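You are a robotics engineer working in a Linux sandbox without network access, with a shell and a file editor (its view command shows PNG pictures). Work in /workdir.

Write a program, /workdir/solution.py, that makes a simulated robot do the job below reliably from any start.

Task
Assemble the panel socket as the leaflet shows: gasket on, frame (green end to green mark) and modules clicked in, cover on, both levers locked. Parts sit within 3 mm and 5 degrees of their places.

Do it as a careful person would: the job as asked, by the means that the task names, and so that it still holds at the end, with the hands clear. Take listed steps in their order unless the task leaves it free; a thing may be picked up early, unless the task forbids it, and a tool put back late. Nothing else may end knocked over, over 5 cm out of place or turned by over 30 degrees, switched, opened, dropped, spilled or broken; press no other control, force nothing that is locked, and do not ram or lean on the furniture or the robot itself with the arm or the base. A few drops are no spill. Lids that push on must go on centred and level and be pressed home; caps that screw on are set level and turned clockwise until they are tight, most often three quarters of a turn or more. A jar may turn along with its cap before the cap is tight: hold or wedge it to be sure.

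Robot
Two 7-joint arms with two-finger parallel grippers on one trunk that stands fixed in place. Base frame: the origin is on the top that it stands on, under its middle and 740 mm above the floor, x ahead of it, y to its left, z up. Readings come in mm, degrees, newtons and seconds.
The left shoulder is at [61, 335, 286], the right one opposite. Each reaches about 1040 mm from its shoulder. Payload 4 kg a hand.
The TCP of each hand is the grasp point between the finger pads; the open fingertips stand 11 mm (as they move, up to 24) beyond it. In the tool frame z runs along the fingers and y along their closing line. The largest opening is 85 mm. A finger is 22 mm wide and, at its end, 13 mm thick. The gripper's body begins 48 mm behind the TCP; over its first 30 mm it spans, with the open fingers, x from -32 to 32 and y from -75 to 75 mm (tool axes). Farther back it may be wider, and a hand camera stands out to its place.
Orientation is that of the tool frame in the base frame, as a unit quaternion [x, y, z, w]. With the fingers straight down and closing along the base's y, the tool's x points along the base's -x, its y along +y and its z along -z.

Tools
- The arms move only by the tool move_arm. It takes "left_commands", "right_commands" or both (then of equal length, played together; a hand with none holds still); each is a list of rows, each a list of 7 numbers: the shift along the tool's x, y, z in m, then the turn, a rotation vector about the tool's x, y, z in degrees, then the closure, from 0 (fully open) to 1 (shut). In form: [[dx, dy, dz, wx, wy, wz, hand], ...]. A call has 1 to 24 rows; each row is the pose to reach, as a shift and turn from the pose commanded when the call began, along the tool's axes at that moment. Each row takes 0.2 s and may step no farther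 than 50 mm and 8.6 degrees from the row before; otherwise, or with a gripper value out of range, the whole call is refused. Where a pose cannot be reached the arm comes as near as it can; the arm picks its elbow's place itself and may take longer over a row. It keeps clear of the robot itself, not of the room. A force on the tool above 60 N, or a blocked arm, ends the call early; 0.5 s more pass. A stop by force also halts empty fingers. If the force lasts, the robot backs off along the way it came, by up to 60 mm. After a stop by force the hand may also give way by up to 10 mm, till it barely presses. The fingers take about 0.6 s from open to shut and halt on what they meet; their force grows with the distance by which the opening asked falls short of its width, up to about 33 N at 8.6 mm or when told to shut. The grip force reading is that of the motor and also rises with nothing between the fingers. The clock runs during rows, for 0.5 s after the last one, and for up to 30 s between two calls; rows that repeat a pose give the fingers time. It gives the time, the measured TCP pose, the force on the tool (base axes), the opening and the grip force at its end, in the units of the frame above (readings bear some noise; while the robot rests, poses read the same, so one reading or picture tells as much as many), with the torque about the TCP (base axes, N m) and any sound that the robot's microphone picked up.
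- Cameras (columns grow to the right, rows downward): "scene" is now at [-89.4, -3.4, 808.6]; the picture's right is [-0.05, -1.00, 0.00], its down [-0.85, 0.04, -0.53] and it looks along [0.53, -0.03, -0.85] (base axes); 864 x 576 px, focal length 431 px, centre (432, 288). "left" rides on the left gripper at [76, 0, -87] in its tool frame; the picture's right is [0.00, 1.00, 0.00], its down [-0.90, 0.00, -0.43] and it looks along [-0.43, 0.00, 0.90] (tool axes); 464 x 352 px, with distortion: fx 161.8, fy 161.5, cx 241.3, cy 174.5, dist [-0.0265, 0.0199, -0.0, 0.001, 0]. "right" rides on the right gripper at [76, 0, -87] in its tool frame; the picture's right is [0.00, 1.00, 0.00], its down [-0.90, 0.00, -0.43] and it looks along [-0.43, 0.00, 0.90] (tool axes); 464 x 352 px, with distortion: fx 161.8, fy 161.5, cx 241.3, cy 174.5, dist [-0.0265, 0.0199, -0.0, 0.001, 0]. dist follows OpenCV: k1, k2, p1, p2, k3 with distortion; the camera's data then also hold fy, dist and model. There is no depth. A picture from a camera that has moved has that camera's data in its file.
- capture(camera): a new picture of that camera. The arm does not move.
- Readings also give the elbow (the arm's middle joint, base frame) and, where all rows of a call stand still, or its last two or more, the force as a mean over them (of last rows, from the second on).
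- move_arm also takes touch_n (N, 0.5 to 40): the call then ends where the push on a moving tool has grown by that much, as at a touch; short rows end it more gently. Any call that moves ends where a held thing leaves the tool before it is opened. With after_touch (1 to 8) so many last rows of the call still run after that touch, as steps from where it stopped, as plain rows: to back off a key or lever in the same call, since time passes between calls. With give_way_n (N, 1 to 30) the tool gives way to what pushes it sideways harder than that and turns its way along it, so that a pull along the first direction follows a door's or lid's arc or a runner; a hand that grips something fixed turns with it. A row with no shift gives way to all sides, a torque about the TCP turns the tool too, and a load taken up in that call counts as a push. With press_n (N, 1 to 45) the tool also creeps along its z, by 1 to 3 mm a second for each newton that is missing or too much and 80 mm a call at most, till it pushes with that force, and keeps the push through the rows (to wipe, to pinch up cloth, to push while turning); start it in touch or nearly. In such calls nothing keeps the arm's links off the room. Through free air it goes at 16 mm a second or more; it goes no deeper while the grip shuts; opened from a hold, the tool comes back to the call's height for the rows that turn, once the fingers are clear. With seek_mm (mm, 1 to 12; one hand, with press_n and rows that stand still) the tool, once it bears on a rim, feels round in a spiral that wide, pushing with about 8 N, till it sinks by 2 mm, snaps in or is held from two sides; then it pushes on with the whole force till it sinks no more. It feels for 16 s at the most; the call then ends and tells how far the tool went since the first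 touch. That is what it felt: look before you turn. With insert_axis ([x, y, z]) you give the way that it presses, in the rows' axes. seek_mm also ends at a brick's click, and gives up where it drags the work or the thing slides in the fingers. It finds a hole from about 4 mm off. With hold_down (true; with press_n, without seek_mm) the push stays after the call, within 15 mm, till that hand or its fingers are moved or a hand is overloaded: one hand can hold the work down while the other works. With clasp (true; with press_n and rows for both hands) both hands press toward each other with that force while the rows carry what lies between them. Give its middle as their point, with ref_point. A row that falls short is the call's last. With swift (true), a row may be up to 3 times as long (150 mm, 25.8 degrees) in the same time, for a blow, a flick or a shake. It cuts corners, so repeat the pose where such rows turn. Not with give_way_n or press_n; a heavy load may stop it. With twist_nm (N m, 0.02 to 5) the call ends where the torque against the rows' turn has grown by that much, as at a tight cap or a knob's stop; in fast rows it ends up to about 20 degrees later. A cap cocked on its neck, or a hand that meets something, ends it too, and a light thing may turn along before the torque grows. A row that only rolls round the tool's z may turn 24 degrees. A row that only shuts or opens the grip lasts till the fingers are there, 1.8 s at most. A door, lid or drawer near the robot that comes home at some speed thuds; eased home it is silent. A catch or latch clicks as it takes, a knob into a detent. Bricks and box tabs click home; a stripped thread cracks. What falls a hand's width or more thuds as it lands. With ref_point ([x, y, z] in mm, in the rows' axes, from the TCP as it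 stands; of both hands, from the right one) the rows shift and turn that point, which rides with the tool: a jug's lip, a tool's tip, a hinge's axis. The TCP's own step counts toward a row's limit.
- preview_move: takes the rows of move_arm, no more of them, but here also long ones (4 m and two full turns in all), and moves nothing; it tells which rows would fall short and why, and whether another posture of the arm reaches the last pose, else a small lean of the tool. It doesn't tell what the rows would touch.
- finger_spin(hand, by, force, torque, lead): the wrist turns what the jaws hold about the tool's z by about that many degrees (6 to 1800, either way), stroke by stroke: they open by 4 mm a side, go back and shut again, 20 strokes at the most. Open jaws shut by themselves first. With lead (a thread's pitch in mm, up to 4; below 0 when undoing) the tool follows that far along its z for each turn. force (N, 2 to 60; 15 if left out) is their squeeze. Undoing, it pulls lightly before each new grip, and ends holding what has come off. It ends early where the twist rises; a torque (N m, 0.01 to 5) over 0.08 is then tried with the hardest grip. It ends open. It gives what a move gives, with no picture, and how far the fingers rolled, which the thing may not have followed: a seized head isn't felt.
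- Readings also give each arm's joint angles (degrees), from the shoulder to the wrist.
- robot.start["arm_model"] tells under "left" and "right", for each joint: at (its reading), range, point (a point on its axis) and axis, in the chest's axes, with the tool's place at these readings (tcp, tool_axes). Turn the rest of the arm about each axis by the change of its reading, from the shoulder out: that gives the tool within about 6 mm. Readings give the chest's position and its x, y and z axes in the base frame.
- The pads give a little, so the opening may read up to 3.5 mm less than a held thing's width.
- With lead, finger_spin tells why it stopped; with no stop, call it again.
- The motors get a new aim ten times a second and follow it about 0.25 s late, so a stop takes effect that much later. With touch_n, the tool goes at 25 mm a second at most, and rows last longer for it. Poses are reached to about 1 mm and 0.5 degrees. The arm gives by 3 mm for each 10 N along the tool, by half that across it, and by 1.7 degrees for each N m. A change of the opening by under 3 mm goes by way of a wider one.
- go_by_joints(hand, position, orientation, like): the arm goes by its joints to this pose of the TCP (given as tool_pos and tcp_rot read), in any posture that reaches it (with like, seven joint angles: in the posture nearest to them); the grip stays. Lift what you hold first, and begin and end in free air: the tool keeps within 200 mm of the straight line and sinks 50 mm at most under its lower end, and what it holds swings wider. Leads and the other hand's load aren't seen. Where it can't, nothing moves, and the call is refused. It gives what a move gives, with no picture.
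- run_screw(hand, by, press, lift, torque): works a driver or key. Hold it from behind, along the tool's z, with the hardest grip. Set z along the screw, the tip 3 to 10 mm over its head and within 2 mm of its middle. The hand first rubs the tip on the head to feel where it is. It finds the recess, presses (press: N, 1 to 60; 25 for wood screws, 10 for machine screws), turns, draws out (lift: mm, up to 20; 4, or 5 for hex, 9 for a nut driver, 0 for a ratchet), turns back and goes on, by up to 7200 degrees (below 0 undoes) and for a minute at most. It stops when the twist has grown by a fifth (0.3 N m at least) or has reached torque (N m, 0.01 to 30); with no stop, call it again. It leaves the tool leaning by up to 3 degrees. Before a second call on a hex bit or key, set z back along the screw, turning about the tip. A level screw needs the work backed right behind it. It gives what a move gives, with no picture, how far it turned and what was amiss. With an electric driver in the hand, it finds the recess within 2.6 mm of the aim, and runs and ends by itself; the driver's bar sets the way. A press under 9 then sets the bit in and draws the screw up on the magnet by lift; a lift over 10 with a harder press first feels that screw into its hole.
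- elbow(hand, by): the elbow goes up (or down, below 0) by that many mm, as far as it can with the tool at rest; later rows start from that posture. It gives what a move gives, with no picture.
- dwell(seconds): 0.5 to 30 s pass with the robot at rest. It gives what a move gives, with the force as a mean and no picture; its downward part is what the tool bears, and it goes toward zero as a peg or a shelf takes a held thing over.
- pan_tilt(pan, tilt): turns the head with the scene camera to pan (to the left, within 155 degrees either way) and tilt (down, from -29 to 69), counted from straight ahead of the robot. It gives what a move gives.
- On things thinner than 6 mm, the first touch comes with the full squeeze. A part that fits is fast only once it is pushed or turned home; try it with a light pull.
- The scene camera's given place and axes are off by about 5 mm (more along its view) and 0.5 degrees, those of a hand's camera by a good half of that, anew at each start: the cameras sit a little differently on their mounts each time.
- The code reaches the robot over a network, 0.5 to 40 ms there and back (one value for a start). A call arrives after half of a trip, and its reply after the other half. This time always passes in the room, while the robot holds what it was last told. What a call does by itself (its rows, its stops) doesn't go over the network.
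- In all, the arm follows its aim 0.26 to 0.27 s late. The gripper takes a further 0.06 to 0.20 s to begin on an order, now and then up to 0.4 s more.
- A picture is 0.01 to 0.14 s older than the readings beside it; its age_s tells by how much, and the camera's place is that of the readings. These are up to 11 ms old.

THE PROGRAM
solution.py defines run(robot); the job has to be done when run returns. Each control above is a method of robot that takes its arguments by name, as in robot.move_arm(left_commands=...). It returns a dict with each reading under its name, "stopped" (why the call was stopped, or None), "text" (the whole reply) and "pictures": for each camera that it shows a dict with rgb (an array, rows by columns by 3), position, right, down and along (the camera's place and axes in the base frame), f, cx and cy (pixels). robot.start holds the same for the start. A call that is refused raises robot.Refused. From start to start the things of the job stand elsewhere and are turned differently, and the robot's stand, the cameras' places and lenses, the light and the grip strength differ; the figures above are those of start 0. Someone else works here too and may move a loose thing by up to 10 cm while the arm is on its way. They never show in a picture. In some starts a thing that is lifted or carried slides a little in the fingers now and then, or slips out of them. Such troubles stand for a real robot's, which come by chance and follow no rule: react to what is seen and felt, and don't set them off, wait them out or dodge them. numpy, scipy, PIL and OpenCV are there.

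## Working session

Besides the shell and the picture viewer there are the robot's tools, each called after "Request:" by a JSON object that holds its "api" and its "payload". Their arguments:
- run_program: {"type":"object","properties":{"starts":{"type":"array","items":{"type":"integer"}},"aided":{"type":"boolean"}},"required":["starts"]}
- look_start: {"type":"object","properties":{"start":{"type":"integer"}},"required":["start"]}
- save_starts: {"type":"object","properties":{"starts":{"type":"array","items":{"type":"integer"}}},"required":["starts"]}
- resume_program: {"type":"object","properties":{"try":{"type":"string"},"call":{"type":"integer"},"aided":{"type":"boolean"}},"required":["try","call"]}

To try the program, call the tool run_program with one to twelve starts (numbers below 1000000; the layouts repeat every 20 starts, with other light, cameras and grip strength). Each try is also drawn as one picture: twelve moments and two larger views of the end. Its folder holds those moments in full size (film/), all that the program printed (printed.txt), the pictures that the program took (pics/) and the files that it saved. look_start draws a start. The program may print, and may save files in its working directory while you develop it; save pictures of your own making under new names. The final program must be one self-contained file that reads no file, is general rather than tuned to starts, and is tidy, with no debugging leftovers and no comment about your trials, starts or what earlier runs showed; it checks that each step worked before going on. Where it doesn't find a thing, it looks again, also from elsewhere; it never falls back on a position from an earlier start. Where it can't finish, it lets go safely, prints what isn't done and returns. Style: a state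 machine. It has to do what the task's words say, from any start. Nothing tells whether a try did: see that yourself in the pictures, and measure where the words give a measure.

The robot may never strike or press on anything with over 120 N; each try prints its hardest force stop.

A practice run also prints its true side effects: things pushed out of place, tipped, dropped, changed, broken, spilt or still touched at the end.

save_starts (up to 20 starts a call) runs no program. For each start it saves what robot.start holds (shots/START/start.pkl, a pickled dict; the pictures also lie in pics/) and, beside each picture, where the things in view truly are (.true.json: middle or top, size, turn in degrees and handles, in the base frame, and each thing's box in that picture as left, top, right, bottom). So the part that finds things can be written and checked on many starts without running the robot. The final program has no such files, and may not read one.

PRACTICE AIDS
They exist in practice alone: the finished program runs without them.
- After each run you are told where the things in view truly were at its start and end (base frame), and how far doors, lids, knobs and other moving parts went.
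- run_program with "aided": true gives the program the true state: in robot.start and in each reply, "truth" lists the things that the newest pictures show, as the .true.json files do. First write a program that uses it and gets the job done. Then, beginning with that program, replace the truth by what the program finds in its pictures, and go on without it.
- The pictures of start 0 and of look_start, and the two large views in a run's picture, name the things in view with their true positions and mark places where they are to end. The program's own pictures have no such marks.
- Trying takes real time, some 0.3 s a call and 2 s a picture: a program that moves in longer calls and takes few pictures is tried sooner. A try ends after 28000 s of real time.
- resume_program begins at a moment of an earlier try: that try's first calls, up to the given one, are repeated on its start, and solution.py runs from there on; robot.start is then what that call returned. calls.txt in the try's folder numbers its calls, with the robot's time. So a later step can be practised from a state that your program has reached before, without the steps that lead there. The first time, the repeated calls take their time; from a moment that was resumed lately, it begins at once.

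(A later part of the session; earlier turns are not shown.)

```bash
cd /workdir; cat src/d_finding.py src/e_arm.py
```

```text
# ======================================================================== finding things

TALLEST_THING, TALLEST_PART, TALLEST_FALLEN_PART = 275.0, 60.0, 140.0


@dataclass(eq=False)
class Kind:
    """A sort of thing: how it looks, and how it may rest."""
    name: str
    shape: Shape
    colour: str
    grid: float  # the step of the search for it
    rests: tuple = (np.eye(4),)  # its poses on the table
    loose: bool = False
    rolls: tuple = (0,)  # how it may lean on something else
    repeat: tuple = ()  # the shift after which its pattern looks nearly the same
    grip_span: float = 0.27  # how far off its middle it may be gripped, as a share of its length
    full_turn: float = 180.0

    @property
    def is_module(self):
        return self.shape in (MODULE, SIGNAL_MODULE)

    def turns(self):
        return np.arange(0, self.full_turn, min(180 * self.grid / self.shape.size, 22.5))


@dataclass(eq=False)
class Thing:
    kind: Kind
    pose: np.ndarray
    rating: float = 1.0
    fitted: bool = False

    @property
    def body(self):
        return Body(self.kind.shape.solids, self.pose)

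    @property
    def middle(self):
        return apply(self.pose, self.kind.shape.middle)


def best_of(things):
    return max(things, key=lambda thing: thing.rating)


def resting(shape, rotvec=(0, 0, 0), height=0.0):
    """The shape turned about its middle and set down at that height over the origin."""
    pose = turn(rotvec) @ shift(-shape.middle)
    return shift(0, 0, height - Body(shape.solids, pose).lowest()) @ pose


def levelled(shape, pose, floor=0.0):
    """The pose, tipped about the shape's middle onto its lowest face and set down at that height."""
    up = max([*pose[:3, :3].T, *-pose[:3, :3].T], key=lambda axis: axis[2])
    pose = turn_about(apply(pose, shape.middle), unit(np.cross(up, Z)) * np.degrees(np.arccos(min(up[2], 1)))) @ pose
    return shift(0, 0, floor - Body(shape.solids, pose).lowest()) @ pose


def turned_over(part, step):
    """The part's pose, turned about its x by each multiple of the step, with its underside at the same height."""
    shape = part.kind.shape
    ways = [part.pose @ turn_about(shape.middle, angle * X) for angle in range(0, 360, step)]
    return [shift(0, 0, part.body.lowest() - Body(shape.solids, way).lowest()) @ way for way in ways]


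def rate(kind, poses, views, others, blur):
    """For each pose, how well the pictures show the kind's colour and how well its edges, from 0 to 1."""
    shape, turns, origins = kind.shape, poses[:, :3, :3], poses[:, :3, 3]
    pick = slice(None, None, len(shape.point) // 64 + 1)
    upward = np.maximum(turns[:, 2] @ shape.swatch_face.T - 0.3, 0)
    used = upward.any(axis=0)
    colours = shape.swatch_colour[used]
    swatches, points, ahead = (local @ turns.transpose(0, 2, 1) + origins[:, None] for local in
                               (shape.swatch[used], shape.point[pick], (shape.point + shape.along)[pick]))
    tops = (swatches * upward[:, used, None]).sum(axis=1) / (upward.sum(axis=1)[:, None] + 1e-9)
    sums = np.zeros((4, len(poses)))
    for view in views:
        seen = view.shows(tops, others)
        if not seen.any():
            continue
        eye = np.einsum("hji,hj->hi", turns[seen], view.camera[:3, 3] - origins[seen])
        sight = unit(eye - shape.middle)
        worth = (200 / np.linalg.norm(eye, axis=1)[:, None]) ** 2
        pixels = view.project(swatches[seen])
        weight = worth * sample(view.open, pixels) * upward[seen][:, used]
        weight *= np.maximum(sight @ shape.swatch_face[used].T, 0)
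        share = sum(sample(view.paint(name or kind.colour), pixels) * (colours == name) for name in set(colours))
        sums[:2, seen] += (weight * share).sum(axis=1), weight.sum(axis=1)
        facing = [eye @ face.T > (face * shape.point[pick]).sum(axis=1) for face in shape.faces[pick].transpose(1, 0, 2)]
        pixels = view.project(points[seen])
        run = view.project(ahead[seen]) - pixels
        dx, dy = run[..., 0], run[..., 1]
        length = np.hypot(dx, dy) + 1e-6
        grain = sample(view.edge_map(blur), pixels)
        answer = (grain[..., 0] * (dy * dy - dx * dx) - grain[..., 1] * 2 * dx * dy) / length ** 2
        shown = (facing[0] ^ facing[1]) + 0.5 * (facing[0] & facing[1] & ~shape.outline_only[pick])
        weight = worth * sample(view.open, pixels) * shown * length / length.max(axis=1, keepdims=True)
        sums[2:, seen] += (weight * answer).sum(axis=1), weight.sum(axis=1)
    return sums[0] / (sums[1] + 0.1), np.maximum(sums[2] / (sums[3] + 1), 0)


def likelihood(kind, poses, views, others, blur, prior=1.0):
    """How well the pictures show a thing at each of the poses. A loose part can't be sunk in the table."""
    lowest = (poses[:, 2, :3] @ kind.shape.corners.T).min(axis=1) + poses[:, 2, 3]
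    scores = prior * (ramp(lowest, -10, -2) if kind.loose else np.ones(len(poses)))
    possible = np.flatnonzero(scores)
    for first in range(0, len(possible), 1000):
        batch = possible[first:first + 1000]
        colour, edges = rate(kind, poses[batch], views, others, blur)
        scores[batch] *= colour * (edges + 0.1)
    return scores


def varied(shape, poses, steps):
    """The poses, each shifted and turned about the shape's middle by its row of six numbers."""
    result = np.tile(np.eye(4), (len(steps), 1, 1))
    result[:, :3, :3] = Rotation.from_rotvec(steps[:, 3:], degrees=True).as_matrix() @ poses[..., :3, :3]
    result[:, :3, 3] = poses[..., :3, 3] + steps[:, :3] + (poses - result)[:, :3, :3] @ shape.middle
    return result


def blobs(kind, rest, views, others, middle, radius, count):
    """The places where the kind's colour shows best in its form, with edges round it, at the height of its top."""
    cell, shape = 3.0, kind.shape
    span = np.arange(-radius - shape.size / 2, radius + shape.size / 2, cell)
    swatches = apply(rest, shape.swatch[shape.swatch_face @ rest[2, :3] > 0.7])
    rim = apply(rest, shape.point[(shape.faces @ rest[2, :3]).max(axis=1) > 0.7])
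    rim = rim[::len(rim) // 24 + 1]
    grid = np.dstack(np.meshgrid(span + middle[0], span + middle[1], swatches[:, 2].mean()))
    sums = np.zeros((4, len(span), len(span)), np.float32)
    shares = [sample(view.paint(kind.colour), view.project(grid)) for view in views]
    hit = sum(shares, sums[0]) > 0.05
    for view, share in zip(views, shares):
        pixels = view.project(grid)
        weight = sample(view.open, pixels) * (200 / np.linalg.norm(grid - view.camera[:3, 3], axis=2)) ** 2
        weight[hit] *= view.shows(grid[hit], others)
        busy = sample(view.busy, pixels) if kind.is_module else 1
        sharp = sample(np.linalg.norm(view.edge_map(2.5), axis=2), pixels)
        sums += weight * share * busy, weight * sharp, weight * share, weight
    reach = int(shape.size / cell) + 5
    inner, edges, outer = (np.pad(cv2.GaussianBlur(total / (sums[3] + 0.02), (0, 0), 1.2), reach) for total in sums[:3])

    def match(image, points, yaw):
        shifts = np.round(apply(turn(yaw * Z), points)[:, :2] / cell).astype(int) + reach
        return sum(image[y:y + len(span), x:x + len(span)] for x, y in shifts) / len(shifts)

    promise = np.max([match(inner, swatches, yaw) * (0.3 + match(edges, rim, yaw))
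                      * (1 - 0.6 * match(outer, rim + 15 * unit(rim * [1, 1, 0]), yaw) if shape is MODULE else 1)
                      for yaw in kind.turns()], axis=0)
    around = np.ones((int(shape.size / 4 / cell) * 2 + 3,) * 2)
    peaks = (promise >= cv2.dilate(promise, around)) & (promise > 0.03) & (np.hypot(span, span[:, None]) <= radius)
    return grid[peaks][np.argsort(-promise[peaks])[:count]] * [1, 1, 0]


def first_guesses(kind, views, others, middle, radius, count):
    """Round each blob, the likeliest poses on a coarse grid of places and turns; the best ones first."""
    steps = [shift(x * kind.grid, y * kind.grid, 0) for x in range(-2, 3) for y in range(-2, 3) if abs(x * y) < 4]
    guesses = []
    for rest in kind.rests:
        pattern = np.array([step @ turn(yaw * Z) for step in steps for yaw in kind.turns()])
        for place in blobs(kind, rest, views, others, middle, radius, 2 * count):
            scores = likelihood(kind, shift(place) @ pattern @ rest, views, others, 2.5)
            best = shift(place) @ pattern[np.argmax(scores)]
            for roll in kind.rolls:
                rolled = resting(kind.shape, roll * X, rest[2, 3]) if roll else rest
                poses = best @ np.array(steps) @ rolled
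                scores = likelihood(kind, poses, views, others, 2.5)
                if scores.max() > 0.05:
                    rough = fit_thing(kind, poses[np.argmax(scores)], views, others, LEVEL / 4, reaches=(4, 3, 2))
                    guesses.append((scores.max() * (rough.rating + 0.1), poses[np.argmax(scores)]))
    guesses.sort(key=lambda guess: -guess[0])
    return [pose for score, pose in guesses[:count] if score > 0.15 * guesses[0][0]]


def obstacles(kind, others):
    """The bodies that a thing of this kind can't be sunk in; a module may be in a pocket of the frame."""
    return [body for body in others if not (kind.is_module and body.solids is FRAME.solids)]


def restfulness(kind, poses, others):
    """For each pose, from 0 to 1, how well a part there touches the table or a low thing without being sunk in it."""
    shape = kind.shape
    rim = np.vstack([shape.corners, shape.point[::len(shape.point) // 24 + 1]])
    points = rim @ poses[:, :3, :3].transpose(0, 2, 1) + poses[:, None, :3, 3]
    least = points[..., 2].min(axis=1)
    for body in obstacles(kind, others):
        for solid in body.solids if body.highest() < TALLEST_FALLEN_PART else ():
            outside = np.abs(apply(inverse(body.pose), points) - solid.mean(axis=0)) - np.ptp(solid, axis=0) / 2
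            least = np.minimum(least, outside.max(axis=2).min(axis=1))
    return ramp(least, -10, -3) * ramp(-least, -25, -10)


def tumbled_guesses(kind, views, others, middle, radius, count):
    """Poses of any tilt and height, drawn where the pictures agree on the kind's colour and then varied."""
    shape, random = kind.shape, np.random.default_rng(0)
    cue = "green" if shape is FRAME else ""
    cloud = random.uniform([-radius, -radius, 0], [radius, radius, 135], (500, 500, 3)) + middle * [1, 1, 0]
    sums = np.zeros((2, 500, 500), np.float32)
    for view in views:
        pixels = view.project(cloud)
        weight = sample(view.open, pixels) * [view.shows(row, others) for row in cloud]
        busy = sample(view.busy, pixels) if shape is SIGNAL_MODULE else 1
        sums += weight * busy * sample(view.paint(cue or kind.colour), pixels), weight
    odds = (sums[0] / (sums[1] + 1)).ravel().astype(float) ** 5 + 1e-12
    anchors = random.choice(shape.swatch[shape.swatch_colour == cue], 40000)
    poses = np.tile(np.eye(4), (len(anchors), 1, 1))
    poses[:, :3, :3] = Rotation.from_quat(random.normal(size=(len(anchors), 4))).as_matrix()
    poses[:, :3, 3] = (random.choice(cloud.reshape(-1, 3), len(anchors), p=odds / odds.sum())
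                       - np.einsum("nij,nj->ni", poses[:, :3, :3], anchors))
    scores = likelihood(kind, poses, views, others, 4, restfulness(kind, poses, others))
    for kept, size, blur in ((300, 1, 4), (200, 0.7, 2.5), (120, 0.5, 2.5), (60, 0.3, 1.5), (40, 0.2, 1.5)):
        steps = random.normal(0, size * np.repeat([5, 200 / np.sqrt(shape.size * 10)], 3), (kept, 30, 6))
        steps[:, 0] = 0
        poses = varied(shape, np.repeat(poses[np.argsort(-scores)[:kept]], 30, axis=0), steps.reshape(-1, 6))
        scores = likelihood(kind, poses, views, others, blur, restfulness(kind, poses, others))
        best = scores.reshape(kept, 30).argmax(axis=1) + 30 * np.arange(kept)
        poses, scores = poses[best], scores[best]
    guesses = []
    for pose in poses[np.argsort(-scores)]:
        outline = apply(pose, shape.corners)
        if all(np.linalg.norm(outline[:, None] - other, axis=2).min(axis=1).max() > 6 for _, other in guesses):
            guesses.append((pose, outline))
    return [pose for pose, _ in guesses[:count]]


def close_in(kind, pose, views, others, spread):
    """Draws poses round the given one, again and again round the best of them."""
    random = np.random.default_rng(0)
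    mean, cover = np.zeros(6), np.diag(spread ** 2)
    for blur in (2.5, 2.5, 2.5, 1.5, 1.5, 1.5, 0.8, 0.8):
        draws = random.multivariate_normal(mean, cover, 120, method="cholesky")
        order = np.argsort(-likelihood(kind, varied(kind.shape, pose, draws), views, others, blur))[:14]
        steps = draws[order] - mean
        mean, cover = draws[order].mean(axis=0), 0.25 * cover + 0.75 * steps.T @ steps / len(steps)
    return varied(kind.shape, pose, mean[None])[0]


def spill(kind, pose, views, others):
    """How much of the kind's colour shows just outside its outline."""
    shares = []
    for view in views:
        _, _, pixels, normals = view.edges_of(kind.shape, pose, others)
        outline = cv2.convexHull(view.project(apply(pose, kind.shape.corners)).astype(np.float32))
        beside = [point for point in pixels - 4 * normals if cv2.pointPolygonTest(outline, point, True) < -3]
        shares += list(sample(view.paint(kind.colour), np.array([beside]))[0]) if beside else []
    return float(np.mean(shares)) if shares else 0.0


def fit_thing(kind, pose, views, others, spread, **options):
    """The thing whose edges lie nearest to this pose, rated from 0 to 1."""
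    fit = fit_shape(kind.shape, pose, views, spread, others, **{"reaches": (3, 2, 2, 1.5), **options})
    colour = rate(kind, fit.pose[None], views, others, 0.8)[0][0]
    if kind.shape is MODULE:
        colour *= 1 - spill(kind, fit.pose, views, others)
    gap = min((Body(kind.shape.shell, fit.pose).gap(body) for body in obstacles(kind, others)), default=0)
    return Thing(kind, fit.pose, float(colour * fit.support * fit.enclosure * ramp(gap, -15, -3)))


def best_repeat(thing, views, others, spread):
    """The thing, or a better fit some repeats of its pattern to either side."""
    for side in (-1, 1) if thing.kind.repeat else ():
        for _ in range(3):
            rival = fit_thing(thing.kind, thing.pose @ shift(side * np.array(thing.kind.repeat)), views, others, spread)
            if rival.rating <= thing.rating:
                break
            thing = rival
    return thing


def floors_round(body, others):
    """The heights at which a body may stand: the table's, and the tops of the boxes close to it."""
    boxes = [Body(solid[None], other.pose) for other in others if other.gap(body) < 6 for solid in other.solids]
    return {0} | {round(near.highest()) for near in boxes if near.gap(body) < 6}


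def refine(kind, pose, views, others):
    """The thing that the pictures show near this pose; unless they show it leaning, it stands level."""
    views = [view for view in views if view.shows(apply(pose, kind.shape.point[::7]), []).any()]

    def best_near(start, spread):
        thing = fit_thing(kind, close_in(kind, start, views, others, spread), views, others, spread * 1.5)
        return best_repeat(thing, views, others, spread * 1.5)

    level_spread = np.array([kind.grid * 0.7] * 2 + [0.03, 0.02, 0.02, 6])
    if not kind.loose:
        return best_near(pose, level_spread)
    free_spread = np.maximum(level_spread, [0, 0, 5, 6, 6, 0])
    free = best_near(pose, free_spread)
    propped = any(free.body.gap(body) < 3 for body in others)
    if propped:
        free = best_of([free, fit_thing(kind, pose, views, others, FREE / 3), best_near(free.pose, free_spread * 1.4)])
    poses = [levelled(kind.shape, free.pose, floor) for floor in floors_round(free.body, others)]
    poses = [pose for pose in poses if distance(pose, free.pose) < 12 and angle_between(pose, free.pose) < 22]
    if not poses:
        return free
    level = best_of([fit_thing(kind, pose, views, others, LEVEL) for pose in poses]
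                    + [best_near(pose, level_spread) for pose in poses])
    if propped:
        free = best_of([free, fit_thing(kind, level.pose, views, others, FREE / 3)])
    leans = angle_between(free.pose, levelled(kind.shape, free.pose)) > 2.5 or distance(free.pose, level.pose) > 5
    return free if leans and level.rating < (0.88 if propped else 0.6) * free.rating else level


def find(kind, views, others, middle, radius, count=4, guesses=()):
    """What may be things of this kind round a place, the best first."""
    guesses = [*guesses, *first_guesses(kind, views, others, middle, radius, count)]
    found = []
    for thing in sorted((refine(kind, pose, views, others) for pose in guesses), key=lambda thing: -thing.rating):
        if all(np.linalg.norm(thing.middle - other.middle) > 14 and thing.body.gap(other.body) > -4 for other in found):
            found.append(thing)
    return found


def find_leaflet(views, socket):
    """The leaflet stands somewhere round the socket and faces it."""
    poses = np.array([socket.pose @ turn(yaw * Z) @ shift(x, y, 0) @ LEAFLET_KIND.rests[0] for yaw in range(0, 360, 6)
                      for x in range(-160, 161, 20) for y in range(140, 341, 20)])
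    scores = likelihood(LEAFLET_KIND, poses, views, [], 2.5)
    return best_of(refine(LEAFLET_KIND, pose, views, []) for pose in poses[np.argsort(-scores)[:4]])


def patch_of(thing, points, face, views, others):
    """For each picture that shows it well, the pixels of a patch on one of the thing's faces."""
    points, face = apply(thing.pose, points), thing.pose[:3, :3] @ face
    return [(view, view.project(points)[None]) for view in views
            if unit(view.camera[:3, 3] - points.mean(axis=0)) @ face > 0.4 and view.shows(points, others).all()]


def holes_on(part, views, others):
    """How spotted the face is that the part's pose takes for its top; None where no picture shows it."""
    span = part.kind.shape.span
    long, short = (X, Y) if span[0] > span[1] else (Y, X)
    steps = np.linspace(-0.385, 0.385, int(long @ span * 0.8))
    points = [span * (step * long + side * short + Z) for step in steps for side in np.linspace(-0.24, 0.24, 5)]
    trend = np.vander(steps, 3)
    spots = []
    for view, pixels in patch_of(part, points, Z, views, others):
        lines = sample(view.rgb, pixels).reshape(len(steps), -1)
        rest = lines - trend @ np.linalg.lstsq(trend, lines, rcond=None)[0]
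        spots.append(rest.reshape(-1, 3).std(axis=0).max() / lines.reshape(-1, 3).mean(axis=0).max())
    return max(spots, default=None)


def green_at(pose, views, others):
    """How green the +x end of a frame at this pose is."""
    points = apply(pose, [(x, y, z) for x in (52, 56) for y in (-3, 0, 3) for z in (14, 18, 22)])
    shares = []
    for view in views:
        pixels = view.project(points)[view.shows(points, others)]
        shares += list(sample(view.paint("green"), pixels[None])[0]) if len(pixels) else []
    return float(np.mean(shares)) if shares else 0.0


def lever_reach(end, view):
    """How far out a lever's bar stands against the table, seen from over the cover's end."""
    xs = np.arange(70, 96, 0.25)
    points = apply(end, [[(x, y, LOCKED_BAR[2]) for x in xs] for y in range(-20, 21, 5)])
    return xs[np.argmax(np.gradient(sample(view.rgb, view.project(points)).mean(axis=(0, 2))))]


def marked_kind(socket, slot_x, views):
    """The kind of module whose colour the plate shows beside a slot; None where no picture shows it."""
    points = [(slot_x + x, MARK_Y + y, MARK_Z) for x in (-3, 0, 3) for y in (-3, 0, 3)]
    patches = patch_of(socket, points, Z, views, [Body(SOCKET.solids[2:], socket.pose)])
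    return max(MODULE_KINDS, key=lambda kind: sum(
        sample(view.paint(kind.colour), pixels).mean() for view, pixels in patches)) if patches else None


SOCKET_KIND = Kind("socket", SOCKET, "navy", 10, full_turn=360)
LEAFLET_KIND = Kind("leaflet", LEAFLET, "ink", 20, (shift(0, 0, 4.3) @ turn(60 * X),), repeat=(LEAFLET_COLUMN, 0, 0))
BOARD_KIND = Kind("board", BOARD, "yellow", 12)
STAND_KIND = Kind("stand", STAND, "slate", 12)
GASKET_KIND = Kind("gasket", GASKET, "black", 6, (shift(0, 0, 9),), loose=True, grip_span=0.19)
FRAME_KIND = Kind("frame", FRAME, "barred", 6, (shift(0, 0, 4),), loose=True, rolls=(0, -20, 20),
                  repeat=(17.5, 0, 0), grip_span=0.38)
COVER_KIND = Kind("cover", COVER, "grey", 7, (shift(0, 0, 4),), loose=True, rolls=(0, -16, 16),
                  grip_span=0.19)
MODULE_RESTS = (np.eye(4), resting(MODULE, 90 * Y))
MODULE_KINDS = [Kind(colour + " module", MODULE, colour, 5, MODULE_RESTS, loose=True)
                for colour in ("orange", "yellow", "blue", "purple")]
MODULE_KINDS += [Kind("white module", SIGNAL_MODULE, "white", 5, MODULE_RESTS, loose=True, repeat=(0, HOLE_PITCH, 0))]


# ======================================================================== arms

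FULL_OPENING = 85.0
DOWN = turn(180 * Y)
UPPER_ARM, FOREARM, WRIST_TO_TCP = 421.0, 314.0, 310.0
NEAREST_WRIST, FARTHEST_WRIST = 262.0, 700.0
FOREARM_SPACE = np.array([box(380, 380, (-50, 100))])


class Trouble(Exception):
    """A step didn't work."""


def heading_of(tool):
    """The yaw of a hand that points more or less down; at zero its camera is on the robot's side."""
    r = (tool @ DOWN)[:3, :3]
    return float(np.degrees(np.arctan2(r[1, 0] - r[0, 1], r[0, 0] + r[1, 1])))


def in_steps(start, waypoints, step=40.0):
    """The poses along straight lines through the waypoints, as close together as the rows of a move."""
    poses = []
    for end in waypoints:
        count = int(max(distance(start, end) / step, angle_between(start, end) / 8.0)) + 1
        poses += [blend(start, end, k / count) for k in range(1, count + 1)]
        start = end
    return poses


class Arm:
    """One arm: its readings, the pose it was last told to take, and its camera's mount."""

    def __init__(self, robot, side):
        self.robot, self.side = robot, side
        self.sign = 1 if side == "left" else -1
        self.mount = NOMINAL_MOUNT
        self.shoulder = np.array([60.0, self.sign * 330.0, robot.start["chest position"][2]])
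        self.home = flat(*self.shoulder[:2], 380, self.sign * 65) @ flat(400, 0, 0, self.sign * 90) @ DOWN
        self.heard_snap = False
        self.bumps = 0
        self.read(robot.start)
        self.aim = self.pose
        self.opening = min(self.width, FULL_OPENING)

    def read(self, reply):
        self.pose = pose_of(reply[self.side + "_tool_pos"], Rotation.from_quat(reply[self.side + "_tcp_rot"]))
        self.width = reply[self.side + "_width"]
        self.force = np.array(reply.get(self.side + "_mean force", reply[self.side + "_force"]))
        self.heard_snap |= "snap" in str(reply.get("heard"))
        return reply

    def rest(self):
        return self.read(self.robot.dwell(seconds=0.5))

    def picture(self):
        self.rest()
        return View(self.robot.capture(camera=self.side)["pictures"][self.side], self)

    def commands(self, poses):
        """The rows for these poses. Their rotation vectors go on past half a turn instead of flipping."""
        closure = float(np.clip(1 - self.opening / FULL_OPENING, 0, 1))
        rows, last = [], np.zeros(3)
        for pose in poses:
            step = inverse(self.aim) @ pose
            rotvec = rotvec_between(np.eye(4), step)
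            last = min((rotvec + whole * unit(rotvec) for whole in (0, -360, 360)),
                       key=lambda way: np.linalg.norm(way - last))
            rows.append([*map(float, step[:3, 3] / 1000), *map(float, last), closure])
        return {self.side + "_commands": rows}

    def move(self, *waypoints, opening=None, step=40.0, hold=0, **options):
        """Goes through the waypoints in straight lines. Tells whether it got through without a stop."""
        self.opening = self.opening if opening is None else opening
        poses = in_steps(self.aim, waypoints or [self.aim], step)
        poses += poses[-1:] * hold
        for first in range(0, len(poses), 24):
            batch = poses[first:first + 24]
            leeway = 15 + 0.03 * distance(self.aim, batch[-1])
            reply = self.read(self.robot.move_arm(**self.commands(batch), **options))
            self.aim = pose_of(batch[-1][:3, 3], Rotation.from_matrix(batch[-1][:3, :3]))
            if reply["stopped"] or distance(self.aim, self.pose) > leeway:
                self.bumps += "passed its limit" in str(reply["stopped"])
                self.aim = self.pose
                return False
        return True

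    def travel(self, poses, opening):
        """A move through free air, where the readings tell truly what pose the arm has been told to take."""
        if not self.move(*poses, opening=opening, hold=1):
            raise Trouble(f"the {self.side} arm was stopped on its way")
        if distance(self.aim, self.pose) > 2.5 or angle_between(self.aim, self.pose) > 1.2:
            self.aim = self.pose
            self.move(poses[-1], hold=1)

    def can_follow(self, path, then=()):
        """Asks the robot whether the arm can go along the path from where it is, and on through a few more poses."""
        poses = path[::-(len(path) // (24 - len(then)) + 1)][::-1] + list(then)
        reply = self.robot.preview_move(**self.commands(poses))
        return self.side + " hand would fall short" not in reply

    def settle(self, target, tolerance=0.6, tries=6):
        """Works the tool onto the target by its readings, against the friction in the joints."""
        for attempt in range(tries):
            error = target[:3, 3] - self.pose[:3, 3]
            if np.linalg.norm(error * [1, 1, 0.5]) < tolerance and angle_between(self.pose, target) < 0.5:
                return
            gain = 0.9 if attempt == 0 else 0.6
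            nudge = turn_about(self.aim[:3, 3], 0.6 * rotvec_between(self.pose, target))
            self.move(shift(gain * error) @ nudge @ self.aim, hold=1, touch_n=10)

    def seek(self, force):
        """Presses straight down, feeling round for a way in."""
        self.move(press_n=force, seek_mm=4, insert_axis=(-self.aim[2, :3]).tolist())
        self.aim = self.pose

    def unfold(self):
        """Brings the arm into its plain posture, elbow up, at a high place out of the way."""
        self.read(self.robot.go_by_joints(
            hand=self.side, position=self.home[:3, 3].tolist(),
            orientation=Rotation.from_matrix(self.home[:3, :3]).as_quat().tolist(),
            like=[-65.0, 10.0, 0.0, 80.0, 0.0, 90.0, 90.0]))
        self.aim = self.home

    def to_wrist(self, pose):
        return apply(pose, -WRIST_TO_TCP * Z) - self.shoulder

    def azimuth(self, pose):
        dx, dy, _ = self.to_wrist(pose)
        return float(np.degrees(np.arctan2(dy, dx)))

    def winding(self, pose):
        """The hand's heading against the arm's own, counted from the middle of the last joint's range."""
        return (heading_of(pose) - self.azimuth(pose)) % 360 - 180

    def strain(self, pose):
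        """How awkward the pose is for this arm in its plain posture: 0 at ease, above 1 out of reach."""
        line = self.to_wrist(pose)
        length = np.linalg.norm(line)
        along = min((FOREARM ** 2 - UPPER_ARM ** 2 + length ** 2) / (2 * length * FOREARM), 1)
        forearm = along * unit(line) - np.sqrt(1 - min(along ** 2, 1)) * unit(Z - unit(line)[2] * unit(line))
        bend = np.degrees(np.arccos(np.clip(forearm @ pose[:3, 2], -1, 1)))
        return float(max(0, (length - FARTHEST_WRIST) / 80 + 1, (NEAREST_WRIST - np.linalg.norm(line[:2])) / 60 + 1,
                         (bend - 90) / 20, (abs(self.winding(pose)) - 100) / 55, (abs(self.azimuth(pose)) - 90) / 30))

    def within_reach(self, pose):
        """The pose, shifted toward or away from the shoulder as far as its reach calls for."""
        line = self.to_wrist(pose)
        radius = np.linalg.norm(line[:2])
        limit = np.sqrt(max(FARTHEST_WRIST ** 2 - line[2] ** 2, NEAREST_WRIST ** 2))
        return shift(*line[:2] * (np.clip(radius, NEAREST_WRIST, limit) / radius - 1), 0) @ pose

    def sweep(self, start, end):
        """Poses from start to end, turning the hand the way that the last joint allows."""
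        headings = np.array([heading_of(start), heading_of(end)])
        wanted = self.winding(end) - self.winding(start) + self.azimuth(end) - self.azimuth(start)
        headings[1] += 360 * round((wanted - headings[1] + headings[0]) / 360)
        first, last = (turn_about(pose[:3, 3], -heading * Z) @ pose for pose, heading in zip((start, end), headings))
        turning = abs(headings[1] - headings[0]) + angle_between(first, last)
        poses = []
        for share in np.linspace(0, 1, int(max(distance(start, end) / 38, turning / 7.9)) + 2):
            pose = blend(first, last, share)
            poses.append(self.within_reach(turn_about(pose[:3, 3], np.interp(share, [0, 1], headings) * Z) @ pose))
        return poses
```

```bash
cd /workdir; cat src/f_cell.py src/g_planning.py
```

```text
# ======================================================================== the work cell

ROUTE_HEIGHTS = (70, 95, 120, 155, 200, 250, 320)


class Cell:
    """What is known of the table, and the arms' ways over it. One arm works while the other waits at its home."""

    def __init__(self, robot):
        self.arms = [Arm(robot, side) for side in ("left", "right")]
        self.things = []
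        self.leaflet = None
        self.held = None  # a Thing whose pose is in the tool frame
        self.failed = []  # poses of the tool at which a grasp has failed
        self.spots = []  # places where parts have been set down
        self.floor = TALLEST_THING  # below this height there may be things that aren't known yet

    def bodies(self, *without):
        return [ROBOT] + [thing.body for thing in self.things if thing not in without]

    def movers(self, tool, width):
        """The hand at this pose, and what it holds."""
        held = [Body(self.held.kind.shape.solids, tool @ self.held.pose)] if self.held else []
        return [Body(gripper_solids(width), tool), *held]

    def forearm_room(self, tool):
        """The gap between the leaflet and the space round the wrist in which the forearm may lie."""
        if not self.leaflet:
            return np.inf
        wrist = flat(*apply(tool, -WRIST_TO_TCP * Z), yaw_of(self.leaflet.pose))
        return Body(FOREARM_SPACE, wrist).gap(self.leaflet.body)

    def room(self, tool, width, bodies):
        """The narrowest gap round the forearm, the hand and its load at this pose."""
        return min(self.forearm_room(tool), *(min([mover.lowest() - self.floor] + [mover.gap(body) for body in bodies])
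                                              for mover in self.movers(tool, width)))

    def route(self, target, opening):
        """The lowest clear way of the working arm to the target: up, across and down. None where there is none."""
        arm, bodies = self.arm, self.bodies()
        widths = [arm.width] if self.held else [arm.width, opening]
        for berth, height in [(10, height) for height in ROUTE_HEIGHTS] + [(1, height) for height in ROUTE_HEIGHTS[3:]]:
            up, over = (shift(0, 0, max(0, height - min(mover.lowest() for mover in self.movers(pose, min(widths))))) @ pose
                        for pose in (arm.aim, target))
            across = arm.sweep(up, over)
            legs = ((across, berth), (in_steps(across[-1], [target]), 0),
                    (in_steps(arm.aim, across[:1]), min(0, self.room(arm.aim, max(widths), bodies) - 1)))
            passing = [mover for pose in across[1:-1] if self.leaflet for mover in self.movers(pose, max(widths))]
            if (all(self.room(pose, max(widths), bodies) > least for poses, least in legs for pose in poses)
                    and all(mover.gap(self.leaflet.body) > 35 for mover in passing)):
                return in_steps(arm.aim, [across[0], *across, across[-1], target])
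        return None

    def use(self, arm):
        if arm is not self.arm:
            self.park()
            self.arm = arm

    def park(self):
        """Takes the working arm home, where it gets back its plain posture."""
        arm = self.arm
        if distance(arm.aim, arm.home) < 20:
            return
        if not self.go(arm.home, FULL_OPENING):
            arm.move(arm.within_reach(at_height(arm.aim, max(arm.aim[2, 3], arm.home[2, 3]))), step=20)
            if arm.pose[2, 3] < TALLEST_THING + 60:
                raise Trouble(f"the {arm.side} arm has no way to its home")
        arm.unfold()

    def go(self, target, opening, then=()):
        """Takes the working arm to the target, if it can get there and on through the poses that follow."""
        path = self.route(target, opening)
        if not path or not self.arm.can_follow(path, then):
            return False
        self.arm.travel(path, opening)
        return True

    def effort(self, arm, pose):
        """What it costs to bring an arm to a pose."""
        turning = abs(arm.winding(pose) - arm.winding(arm.aim)) / 250
        failures = sum(distance(pose, failed) < 12 and abs(pose[:3, 1] @ failed[:3, 1]) > 0.98 for failed in self.failed)
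        return arm.strain(pose) ** 2 + turning + 0.7 * (arm is not self.arm) + 1.5 * failures

    def reach(self, options, opening):
        """Goes to the cheapest of the options (cost, arm, pose) that can be reached, and gives its pose or None."""
        options = sorted(((cost + self.effort(arm, pose), arm, pose) for cost, arm, pose in options
                          if arm.strain(pose) < 1), key=lambda option: option[0])
        tried = []
        for _, arm, pose in options:
            if tried.count(arm) < 5 and self.room(pose, opening, self.bodies()) > 8:
                tried.append(arm)
                self.use(arm)
                if self.go(pose, opening):
                    return pose
        return None

    def look(self, target, height, sideways=(0,), headings=range(0, 360, 30), arms=None, fault=lambda eye: 0):
        """A list with a picture of a point, or an empty one. fault gives a cost for each place of the camera."""
        options = []
        for arm in arms or self.arms:
            level_axis = np.cross(Z, unit((target - arm.shoulder) * [1, 1, 0]))
            for lean, heading, side in itertools.product(range(-36, 37, 12), headings, sideways):
                pose = (shift(target) @ turn(lean * level_axis) @ turn(heading * Z)
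                        @ shift(76 - 0.17 * height, side, height - 86) @ DOWN)
                if arm.strain(pose) < 1:
                    options.append((abs(lean) / 20 + fault((pose @ arm.mount)[:3, 3]), arm, pose))
        if self.reach(options, FULL_OPENING) is None:
            return []
        view = self.arm.picture()
        if self.leaflet:
            view.ignore(apply(self.leaflet.pose, LEAFLET_SHEET))
        return [view]

    def look_round(self, thing, height=170, count=2):
        """Pictures of a thing, from places apart where the least of it is hidden."""
        points = apply(thing.pose, thing.kind.shape.corners)
        others = [body for body in self.bodies(thing) if body.gap(thing.body) < 120]
        aside = height * count / (count + 6)
        views = []

        def fault(eye):
            hidden = sum(body.hides(points, eye, -1.5).mean() for body in others)
            alike = sum(max(0, 1 - np.linalg.norm(eye - view.camera[:3, 3]) / (height / 2)) for view in views)
            return 3 * hidden + 4 * alike

        for _ in range(count):
            views += self.look(thing.middle, height, (-aside, aside), fault=fault)
        return views

    def look_from_all_sides(self, place, height, first_bearing):
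        """Pictures of a place from five points of a ring."""
        aside, views = 0.5 * height, []
        for bearing in first_bearing + np.arange(0, 360, 72):
            wanted = place + apply(turn(bearing * Z), (aside, 0, height))
            views += self.look(place, height, (-aside, 0, aside), fault=lambda eye: np.linalg.norm(eye - wanted) / 25)
        return views

    def look_at_face(self, thing, face):
        """A picture of a thing, obliquely from the side to which one of its faces is turned."""
        points = thing.middle + (abs(face @ thing.pose[:3, :3]) @ thing.kind.shape.span / 2 + 3) * face + [-4 * Z, 4 * Z]
        others = self.bodies(thing)

        def fault(eye):
            hidden = sum(body.hides(points, eye, 1).mean() for body in others)
            return 4 * hidden + 12 * max(0, 0.62 - unit(eye - thing.middle) @ face)

        return self.look(thing.middle, 170, (-130, 130), fault=fault)


# ======================================================================== planning grasps

LEANS = range(-60, 61, 15)
PAD = np.array([(x, 0, -z) for x in np.arange(-10, 11, 2) for z in np.arange(0.5, 30)], float)
PAD_CELL_AREA = 2.0
RELEASE_MARGIN = 8.0
HOVER = 26.0
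MOST_PLANS = 16
GASKET_DEPTHS = (3, 4.5, 7)


@dataclass(eq=False)
class Step:
    """A part's place. The heights are those of its underside over that place."""
    kind: Kind
    seat: np.ndarray
    clear: float  # where it is clear of all that is fitted before it
    entry: float  # where it meets the rim that guides it
    release: float  # where it is let go
    depths: tuple  # how far the fingers may reach down its sides
    top: float = 0.0  # where it is pressed home, if it is

    def seats(self):
        return [self.seat] if self.kind is FRAME_KIND else [self.seat, self.seat @ turn(180 * Z)]

    def guides(self, pose):
        """Tells whether a part at this pose has entered its guide."""
        x, y, z = apply(inverse(self.seat), pose[:3, 3])
        return np.hypot(x, y) < 3 and z < self.entry - 3 and min(angle_between(seat, pose) for seat in self.seats()) < 8


def steps_for(socket, module_kinds):
    """The leaflet's steps, up to the levers."""
    modules = [Step(kind, socket @ shift(x, 0, 67), 42, 19, 12.5, (11, 15), top=34)
               for kind, x in zip(module_kinds, SLOT_X)]
    return [Step(GASKET_KIND, socket @ shift(0, 0, SHOULDER_Z), 30, 13, 3, GASKET_DEPTHS),
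            Step(FRAME_KIND, socket @ shift(0, 0, 64), 28, 11, 0, (8, 12), top=FRAME_HEIGHT),
            *modules,
            Step(COVER_KIND, socket @ shift(0, 0, 67), 46, 8, 0, (22, 26), top=41)]


@dataclass
class Grasp:
    tool: np.ndarray  # in the part's frame
    width: float
    least_width: float  # what the width may come to if the part turns
    depth: float
    cost: float


@dataclass
class Pick:
    """How a grasp takes a part from where it lies."""
    opening: float
    slide: np.ndarray  # the shift that frees the part before it is lifted
    cost: float


@dataclass
class Plan:
    arm: Arm
    grasp: Grasp
    pick: Pick
    goal: np.ndarray  # the part's pose when it is let go
    cost: float

    def way_in(self, part):
        """The tool's poses over the part and at it."""
        tool = part.pose @ self.grasp.tool
        return [tool @ shift(0, 0, -self.grasp.depth - HOVER), tool]


def grasps_on(part, depths, rough):
    """All grasps from above on two opposite sides of a part, with enough of the pads on it.

    Rough ones take a long part near its end, or a module askew or by two corners. The part may turn in
    them, so they only serve to move it.
    """
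    shape = part.kind.shape
    level = np.argmax(abs(part.pose[2, :3]))
    down, height = -np.sign(part.pose[2, level]) * np.eye(3)[level], shape.span[level]
    for normal in np.delete(np.eye(3), level, axis=0):
        across, length = normal @ shape.span, abs(np.cross(normal, down)) @ shape.span
        diagonal = np.degrees(np.arctan2(length, across))
        twists = (0, -min(diagonal, 27), min(diagonal, 27)) if rough and part.kind.is_module else (0,)
        spans = [*part.kind.grip_span * np.linspace(-1, 1, 5), *((-0.42, 0.42, -0.31, 0.31) if rough and length > 60 else ())]
        for twist, side in itertools.product(twists, (1, -1)) if across < 60 else ():
            closing = apply(turn(twist * down), side * normal)
            top = shift(shape.middle - down * height / 2)
            top[:3, :3] = np.column_stack([np.cross(closing, down), closing, down])
            width = abs(closing) @ shape.span
            face, worth = (8, 2) if abs(twist) == diagonal else (length, 1)
            for depth, lean in itertools.product({min(depth, part.body.lowest() + height - 1.5) for depth in depths}, LEANS):
                tips = shift(0, 0, depth - 11 * abs(np.sin(np.radians(lean)))) @ turn(lean * Y)
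                pad = apply(tips, PAD)
                pad = pad[(pad[:, 2] > 0) & (pad[:, 2] < height)]
                for offset in length * np.array(spans) if len(pad) else ():
                    sideways = offset - pad[:, 0].mean()
                    area = worth * PAD_CELL_AREA * np.sum(abs(pad[:, 0] + sideways) < face / 2)
                    cost = abs(lean) / 30 + 2.5 * abs(offset) / length + max(0, 2 - area / 80) + 2 * bool(twist)
                    if area > (40 if part.kind is GASKET_KIND else 70):
                        tool = top @ shift(sideways * X) @ tips @ shift(0, 0, -fingertip_reach(width))
                        yield Grasp(tool, width, min(across, length) if twist else across, depth, cost)


def tightness(gap):
    """The cost of passing this close to something."""
    return max(0, 4 - gap) / 3 + max(0, 1 - gap) * 2


def pick_with(grasp, part, bodies):
    """The opening and the way out for a grasp, or None where the neighbours leave no room for it."""
    tool = part.pose @ grasp.tool
    closed = Body(gripper_solids(grasp.width), tool)
    gaps = [closed.gap(body) for body in bodies]
    if min(gaps) < 0 or Body(gripper_solids(grasp.least_width), tool).lowest() < 0.5:
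        return None
    bodies = [ROBOT] + [body for body, gap in zip(bodies, gaps) if min(gap, part.body.gap(body)) < 45]

    def room_round(width, pose):
        hand = Body(gripper_solids(width), pose)
        return min(hand.gap(body) for body in bodies)

    def way_in(margin):
        backs = np.linspace(0, grasp.depth + HOVER, 4)
        return min(room_round(grasp.width + 2 * margin, tool @ shift(0, 0, -back)) for back in backs)

    def way_out(slide):
        for share in (0.5, 1) if slide.any() else ():
            moved = Body(part.body.solids, shift(share * slide + 2 * Z) @ part.pose)
            if any(moved.gap(body) < min(0, part.body.gap(body)) for body in bodies):
                return -np.inf
        lifts = [shift(slide + height * Z) for height in (6, 14, 24, 36, 50)]
        return min(min(room_round(grasp.width, lift @ tool),
                       *(Body(part.body.solids, lift @ part.pose).gap(body) + 1 - min(0, part.body.gap(body))
                         for body in bodies)) for lift in lifts)

    cost, margin = min((tightness(way_in(margin)) + (8 - margin) / 6, margin) for margin in (8, 5.5, 3.5))
    slides = [np.zeros(3)] + [apply(turn(yaw * Z), reach * X) for reach in (8, 16, 26) for yaw in range(0, 360, 45)]
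    best = (np.inf, None)
    for slide in slides if cost < 4.5 else ():
        if np.linalg.norm(slide) / 16 < best[0]:
            best = min(best, (np.linalg.norm(slide) / 16 + tightness(way_out(slide)), slide), key=lambda way: way[0])
    return Pick(grasp.width + 2 * margin, best[1], cost + best[0]) if best[0] < 6 else None


def holdable(goals, tool):
    """The goals (cost, pose) at which a tool with this pose in the part's frame has its fingers level and downward."""
    return [(cost, goal) for cost, goal in goals if goal[2] @ tool[:, 2] < -0.45 and abs(goal[2] @ tool[:, 1]) < 0.15]


def plans_for(part, cell, grasps, goals):
    """The best ways to bring a part to one of the goals (cost, pose)."""
    bodies, options, plans = cell.bodies(part), [], []
    for grasp in grasps:
        tool, fitting = part.pose @ grasp.tool, holdable(goals, grasp.tool)
        for arm in cell.arms if fitting and cell.forearm_room(tool) > 5 else ():
            if arm.strain(tool) < 1:
                cost = grasp.cost + cell.effort(arm, tool)
                options.append((cost + min(extra for extra, _ in fitting), cost, grasp, arm, fitting))
    for least, cost, grasp, arm, fitting in sorted(options, key=lambda option: option[0]):
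        if sum(plan.cost < least + 1 for plan in plans) >= MOST_PLANS:
            break
        pick = pick_with(grasp, part, bodies)
        ends = sorted(((extra + arm.strain(goal @ grasp.tool) ** 2, goal) for extra, goal in (fitting if pick else ())
                       if arm.strain(shift(0, 0, 40) @ goal @ grasp.tool) < 1), key=lambda end: end[0])
        clear = (Plan(arm, grasp, pick, goal, cost + extra + pick.cost) for extra, goal in ends[:16]
                 if all(cell.room(goal @ grasp.tool, grasp.width + margin, bodies) > 0.5 for margin in (0, RELEASE_MARGIN)))
        plans += itertools.islice(clear, 2)
    return sorted(plans, key=lambda plan: plan.cost)


def fitting_plans(part, step, cell):
    """The ways to bring an upright part straight to its place."""
    goals = [(0, shift(0, 0, step.release) @ seat) for seat in step.seats()]
    return plans_for(part, cell, grasps_on(part, step.depths, rough=False) if part.pose[2, 2] > 0.7 else [], goals)


def free_spots(part, cell, socket):
    """Spots of bare table on the leaflet's side of the socket, as (cost, place)."""
    bodies, reach = cell.bodies(part), part.kind.shape.size
    spots = []
    for x, y in itertools.product(range(-300, 301, 25), range(0, 226, 25)):
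        place = socket.pose @ shift(x, y, 0)
        room = min(Body(np.array([box(reach, reach, (0, 120))]), place).gap(body) for body in bodies)
        ease = min(arm.strain(shift(0, 0, 50) @ place @ turn(yaw * Z) @ DOWN) for arm in cell.arms for yaw in (0, 120, 240))
        shut_in = max(0, 110 - Body(np.array([box(1, 1, 1)]), place).gap(cell.leaflet.body)) / 50
        used = sum(np.linalg.norm(place[:2, 3] - spot[:2]) < 60 for spot in cell.spots)
        spots.append((max(0, 60 - room) / 15 + np.hypot(x, y) / 400 + 2 * ease ** 2 + shut_in + used / 2, place[:3, 3]))
    best = []
    for cost, place in sorted(spots, key=lambda spot: spot[0]):
        if all(np.linalg.norm(place - other) > 70 for _, other in best):
            best.append((cost, place))
    return best[:4]


def turns_left(kind, up):
    """How many quarter turns a part needs that has this axis of its own upward."""
    x, y, z = np.round(up)
    if kind is GASKET_KIND:
        return 2 * abs(x) + abs(y)
    return 1 - z + (0 if kind.is_module else abs(y))


def turning_cost(part, cell, bodies):
    """How hard it is to take a part with the leaning grasp that gives it its next quarter turn."""
    shape, up = part.kind.shape, part.pose[2, :3]
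    costs = [4.0]
    for side, flip in itertools.product([X, Y, Z, -X, -Y, -Z], (1, -1)):
        closing, ahead = flip * np.cross(up, side), -unit(up + side)
        if 1 < abs(closing) @ shape.span < 60 and turns_left(part.kind, side) < turns_left(part.kind, up):
            tool = shift(shape.middle - 20 * ahead + up * (abs(up) @ shape.span) / 2)
            tool[:3, :3] = np.column_stack([np.cross(closing, ahead), closing, ahead])
            strain = min(arm.strain(part.pose @ tool) for arm in cell.arms)
            costs += [2 * strain ** 2] if strain < 0.95 and cell.room(part.pose @ tool, 60, bodies) > 5 else []
    return min(costs)


def standings(part, cell, socket):
    """Poses (cost, pose) at which a part can be set down: the more upright, or the easier to turn on, the better."""
    bodies, goals = cell.bodies(part), []
    rests = [resting(part.kind.shape, rotvec) for rotvec in (0 * X, 180 * X, 90 * X, -90 * X, 90 * Y, -90 * Y)]
    for (cost, place), rest, yaw in itertools.product(free_spots(part, cell, socket), rests, range(0, 360, 45)):
        stood, turns = Thing(part.kind, flat(*place, yaw) @ rest), turns_left(part.kind, rest[2, :3])
        goals.append((cost + (10 * turns + turning_cost(stood, cell, bodies) if turns else 0), stood.pose))
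    return goals


def moving_plans(part, cell, socket):
    """The ways to bring a part to a free spot."""
    depths = GASKET_DEPTHS if part.kind is GASKET_KIND else (10, 15, 22, 30)
    return plans_for(part, cell, grasps_on(part, depths, rough=True), standings(part, cell, socket))
```

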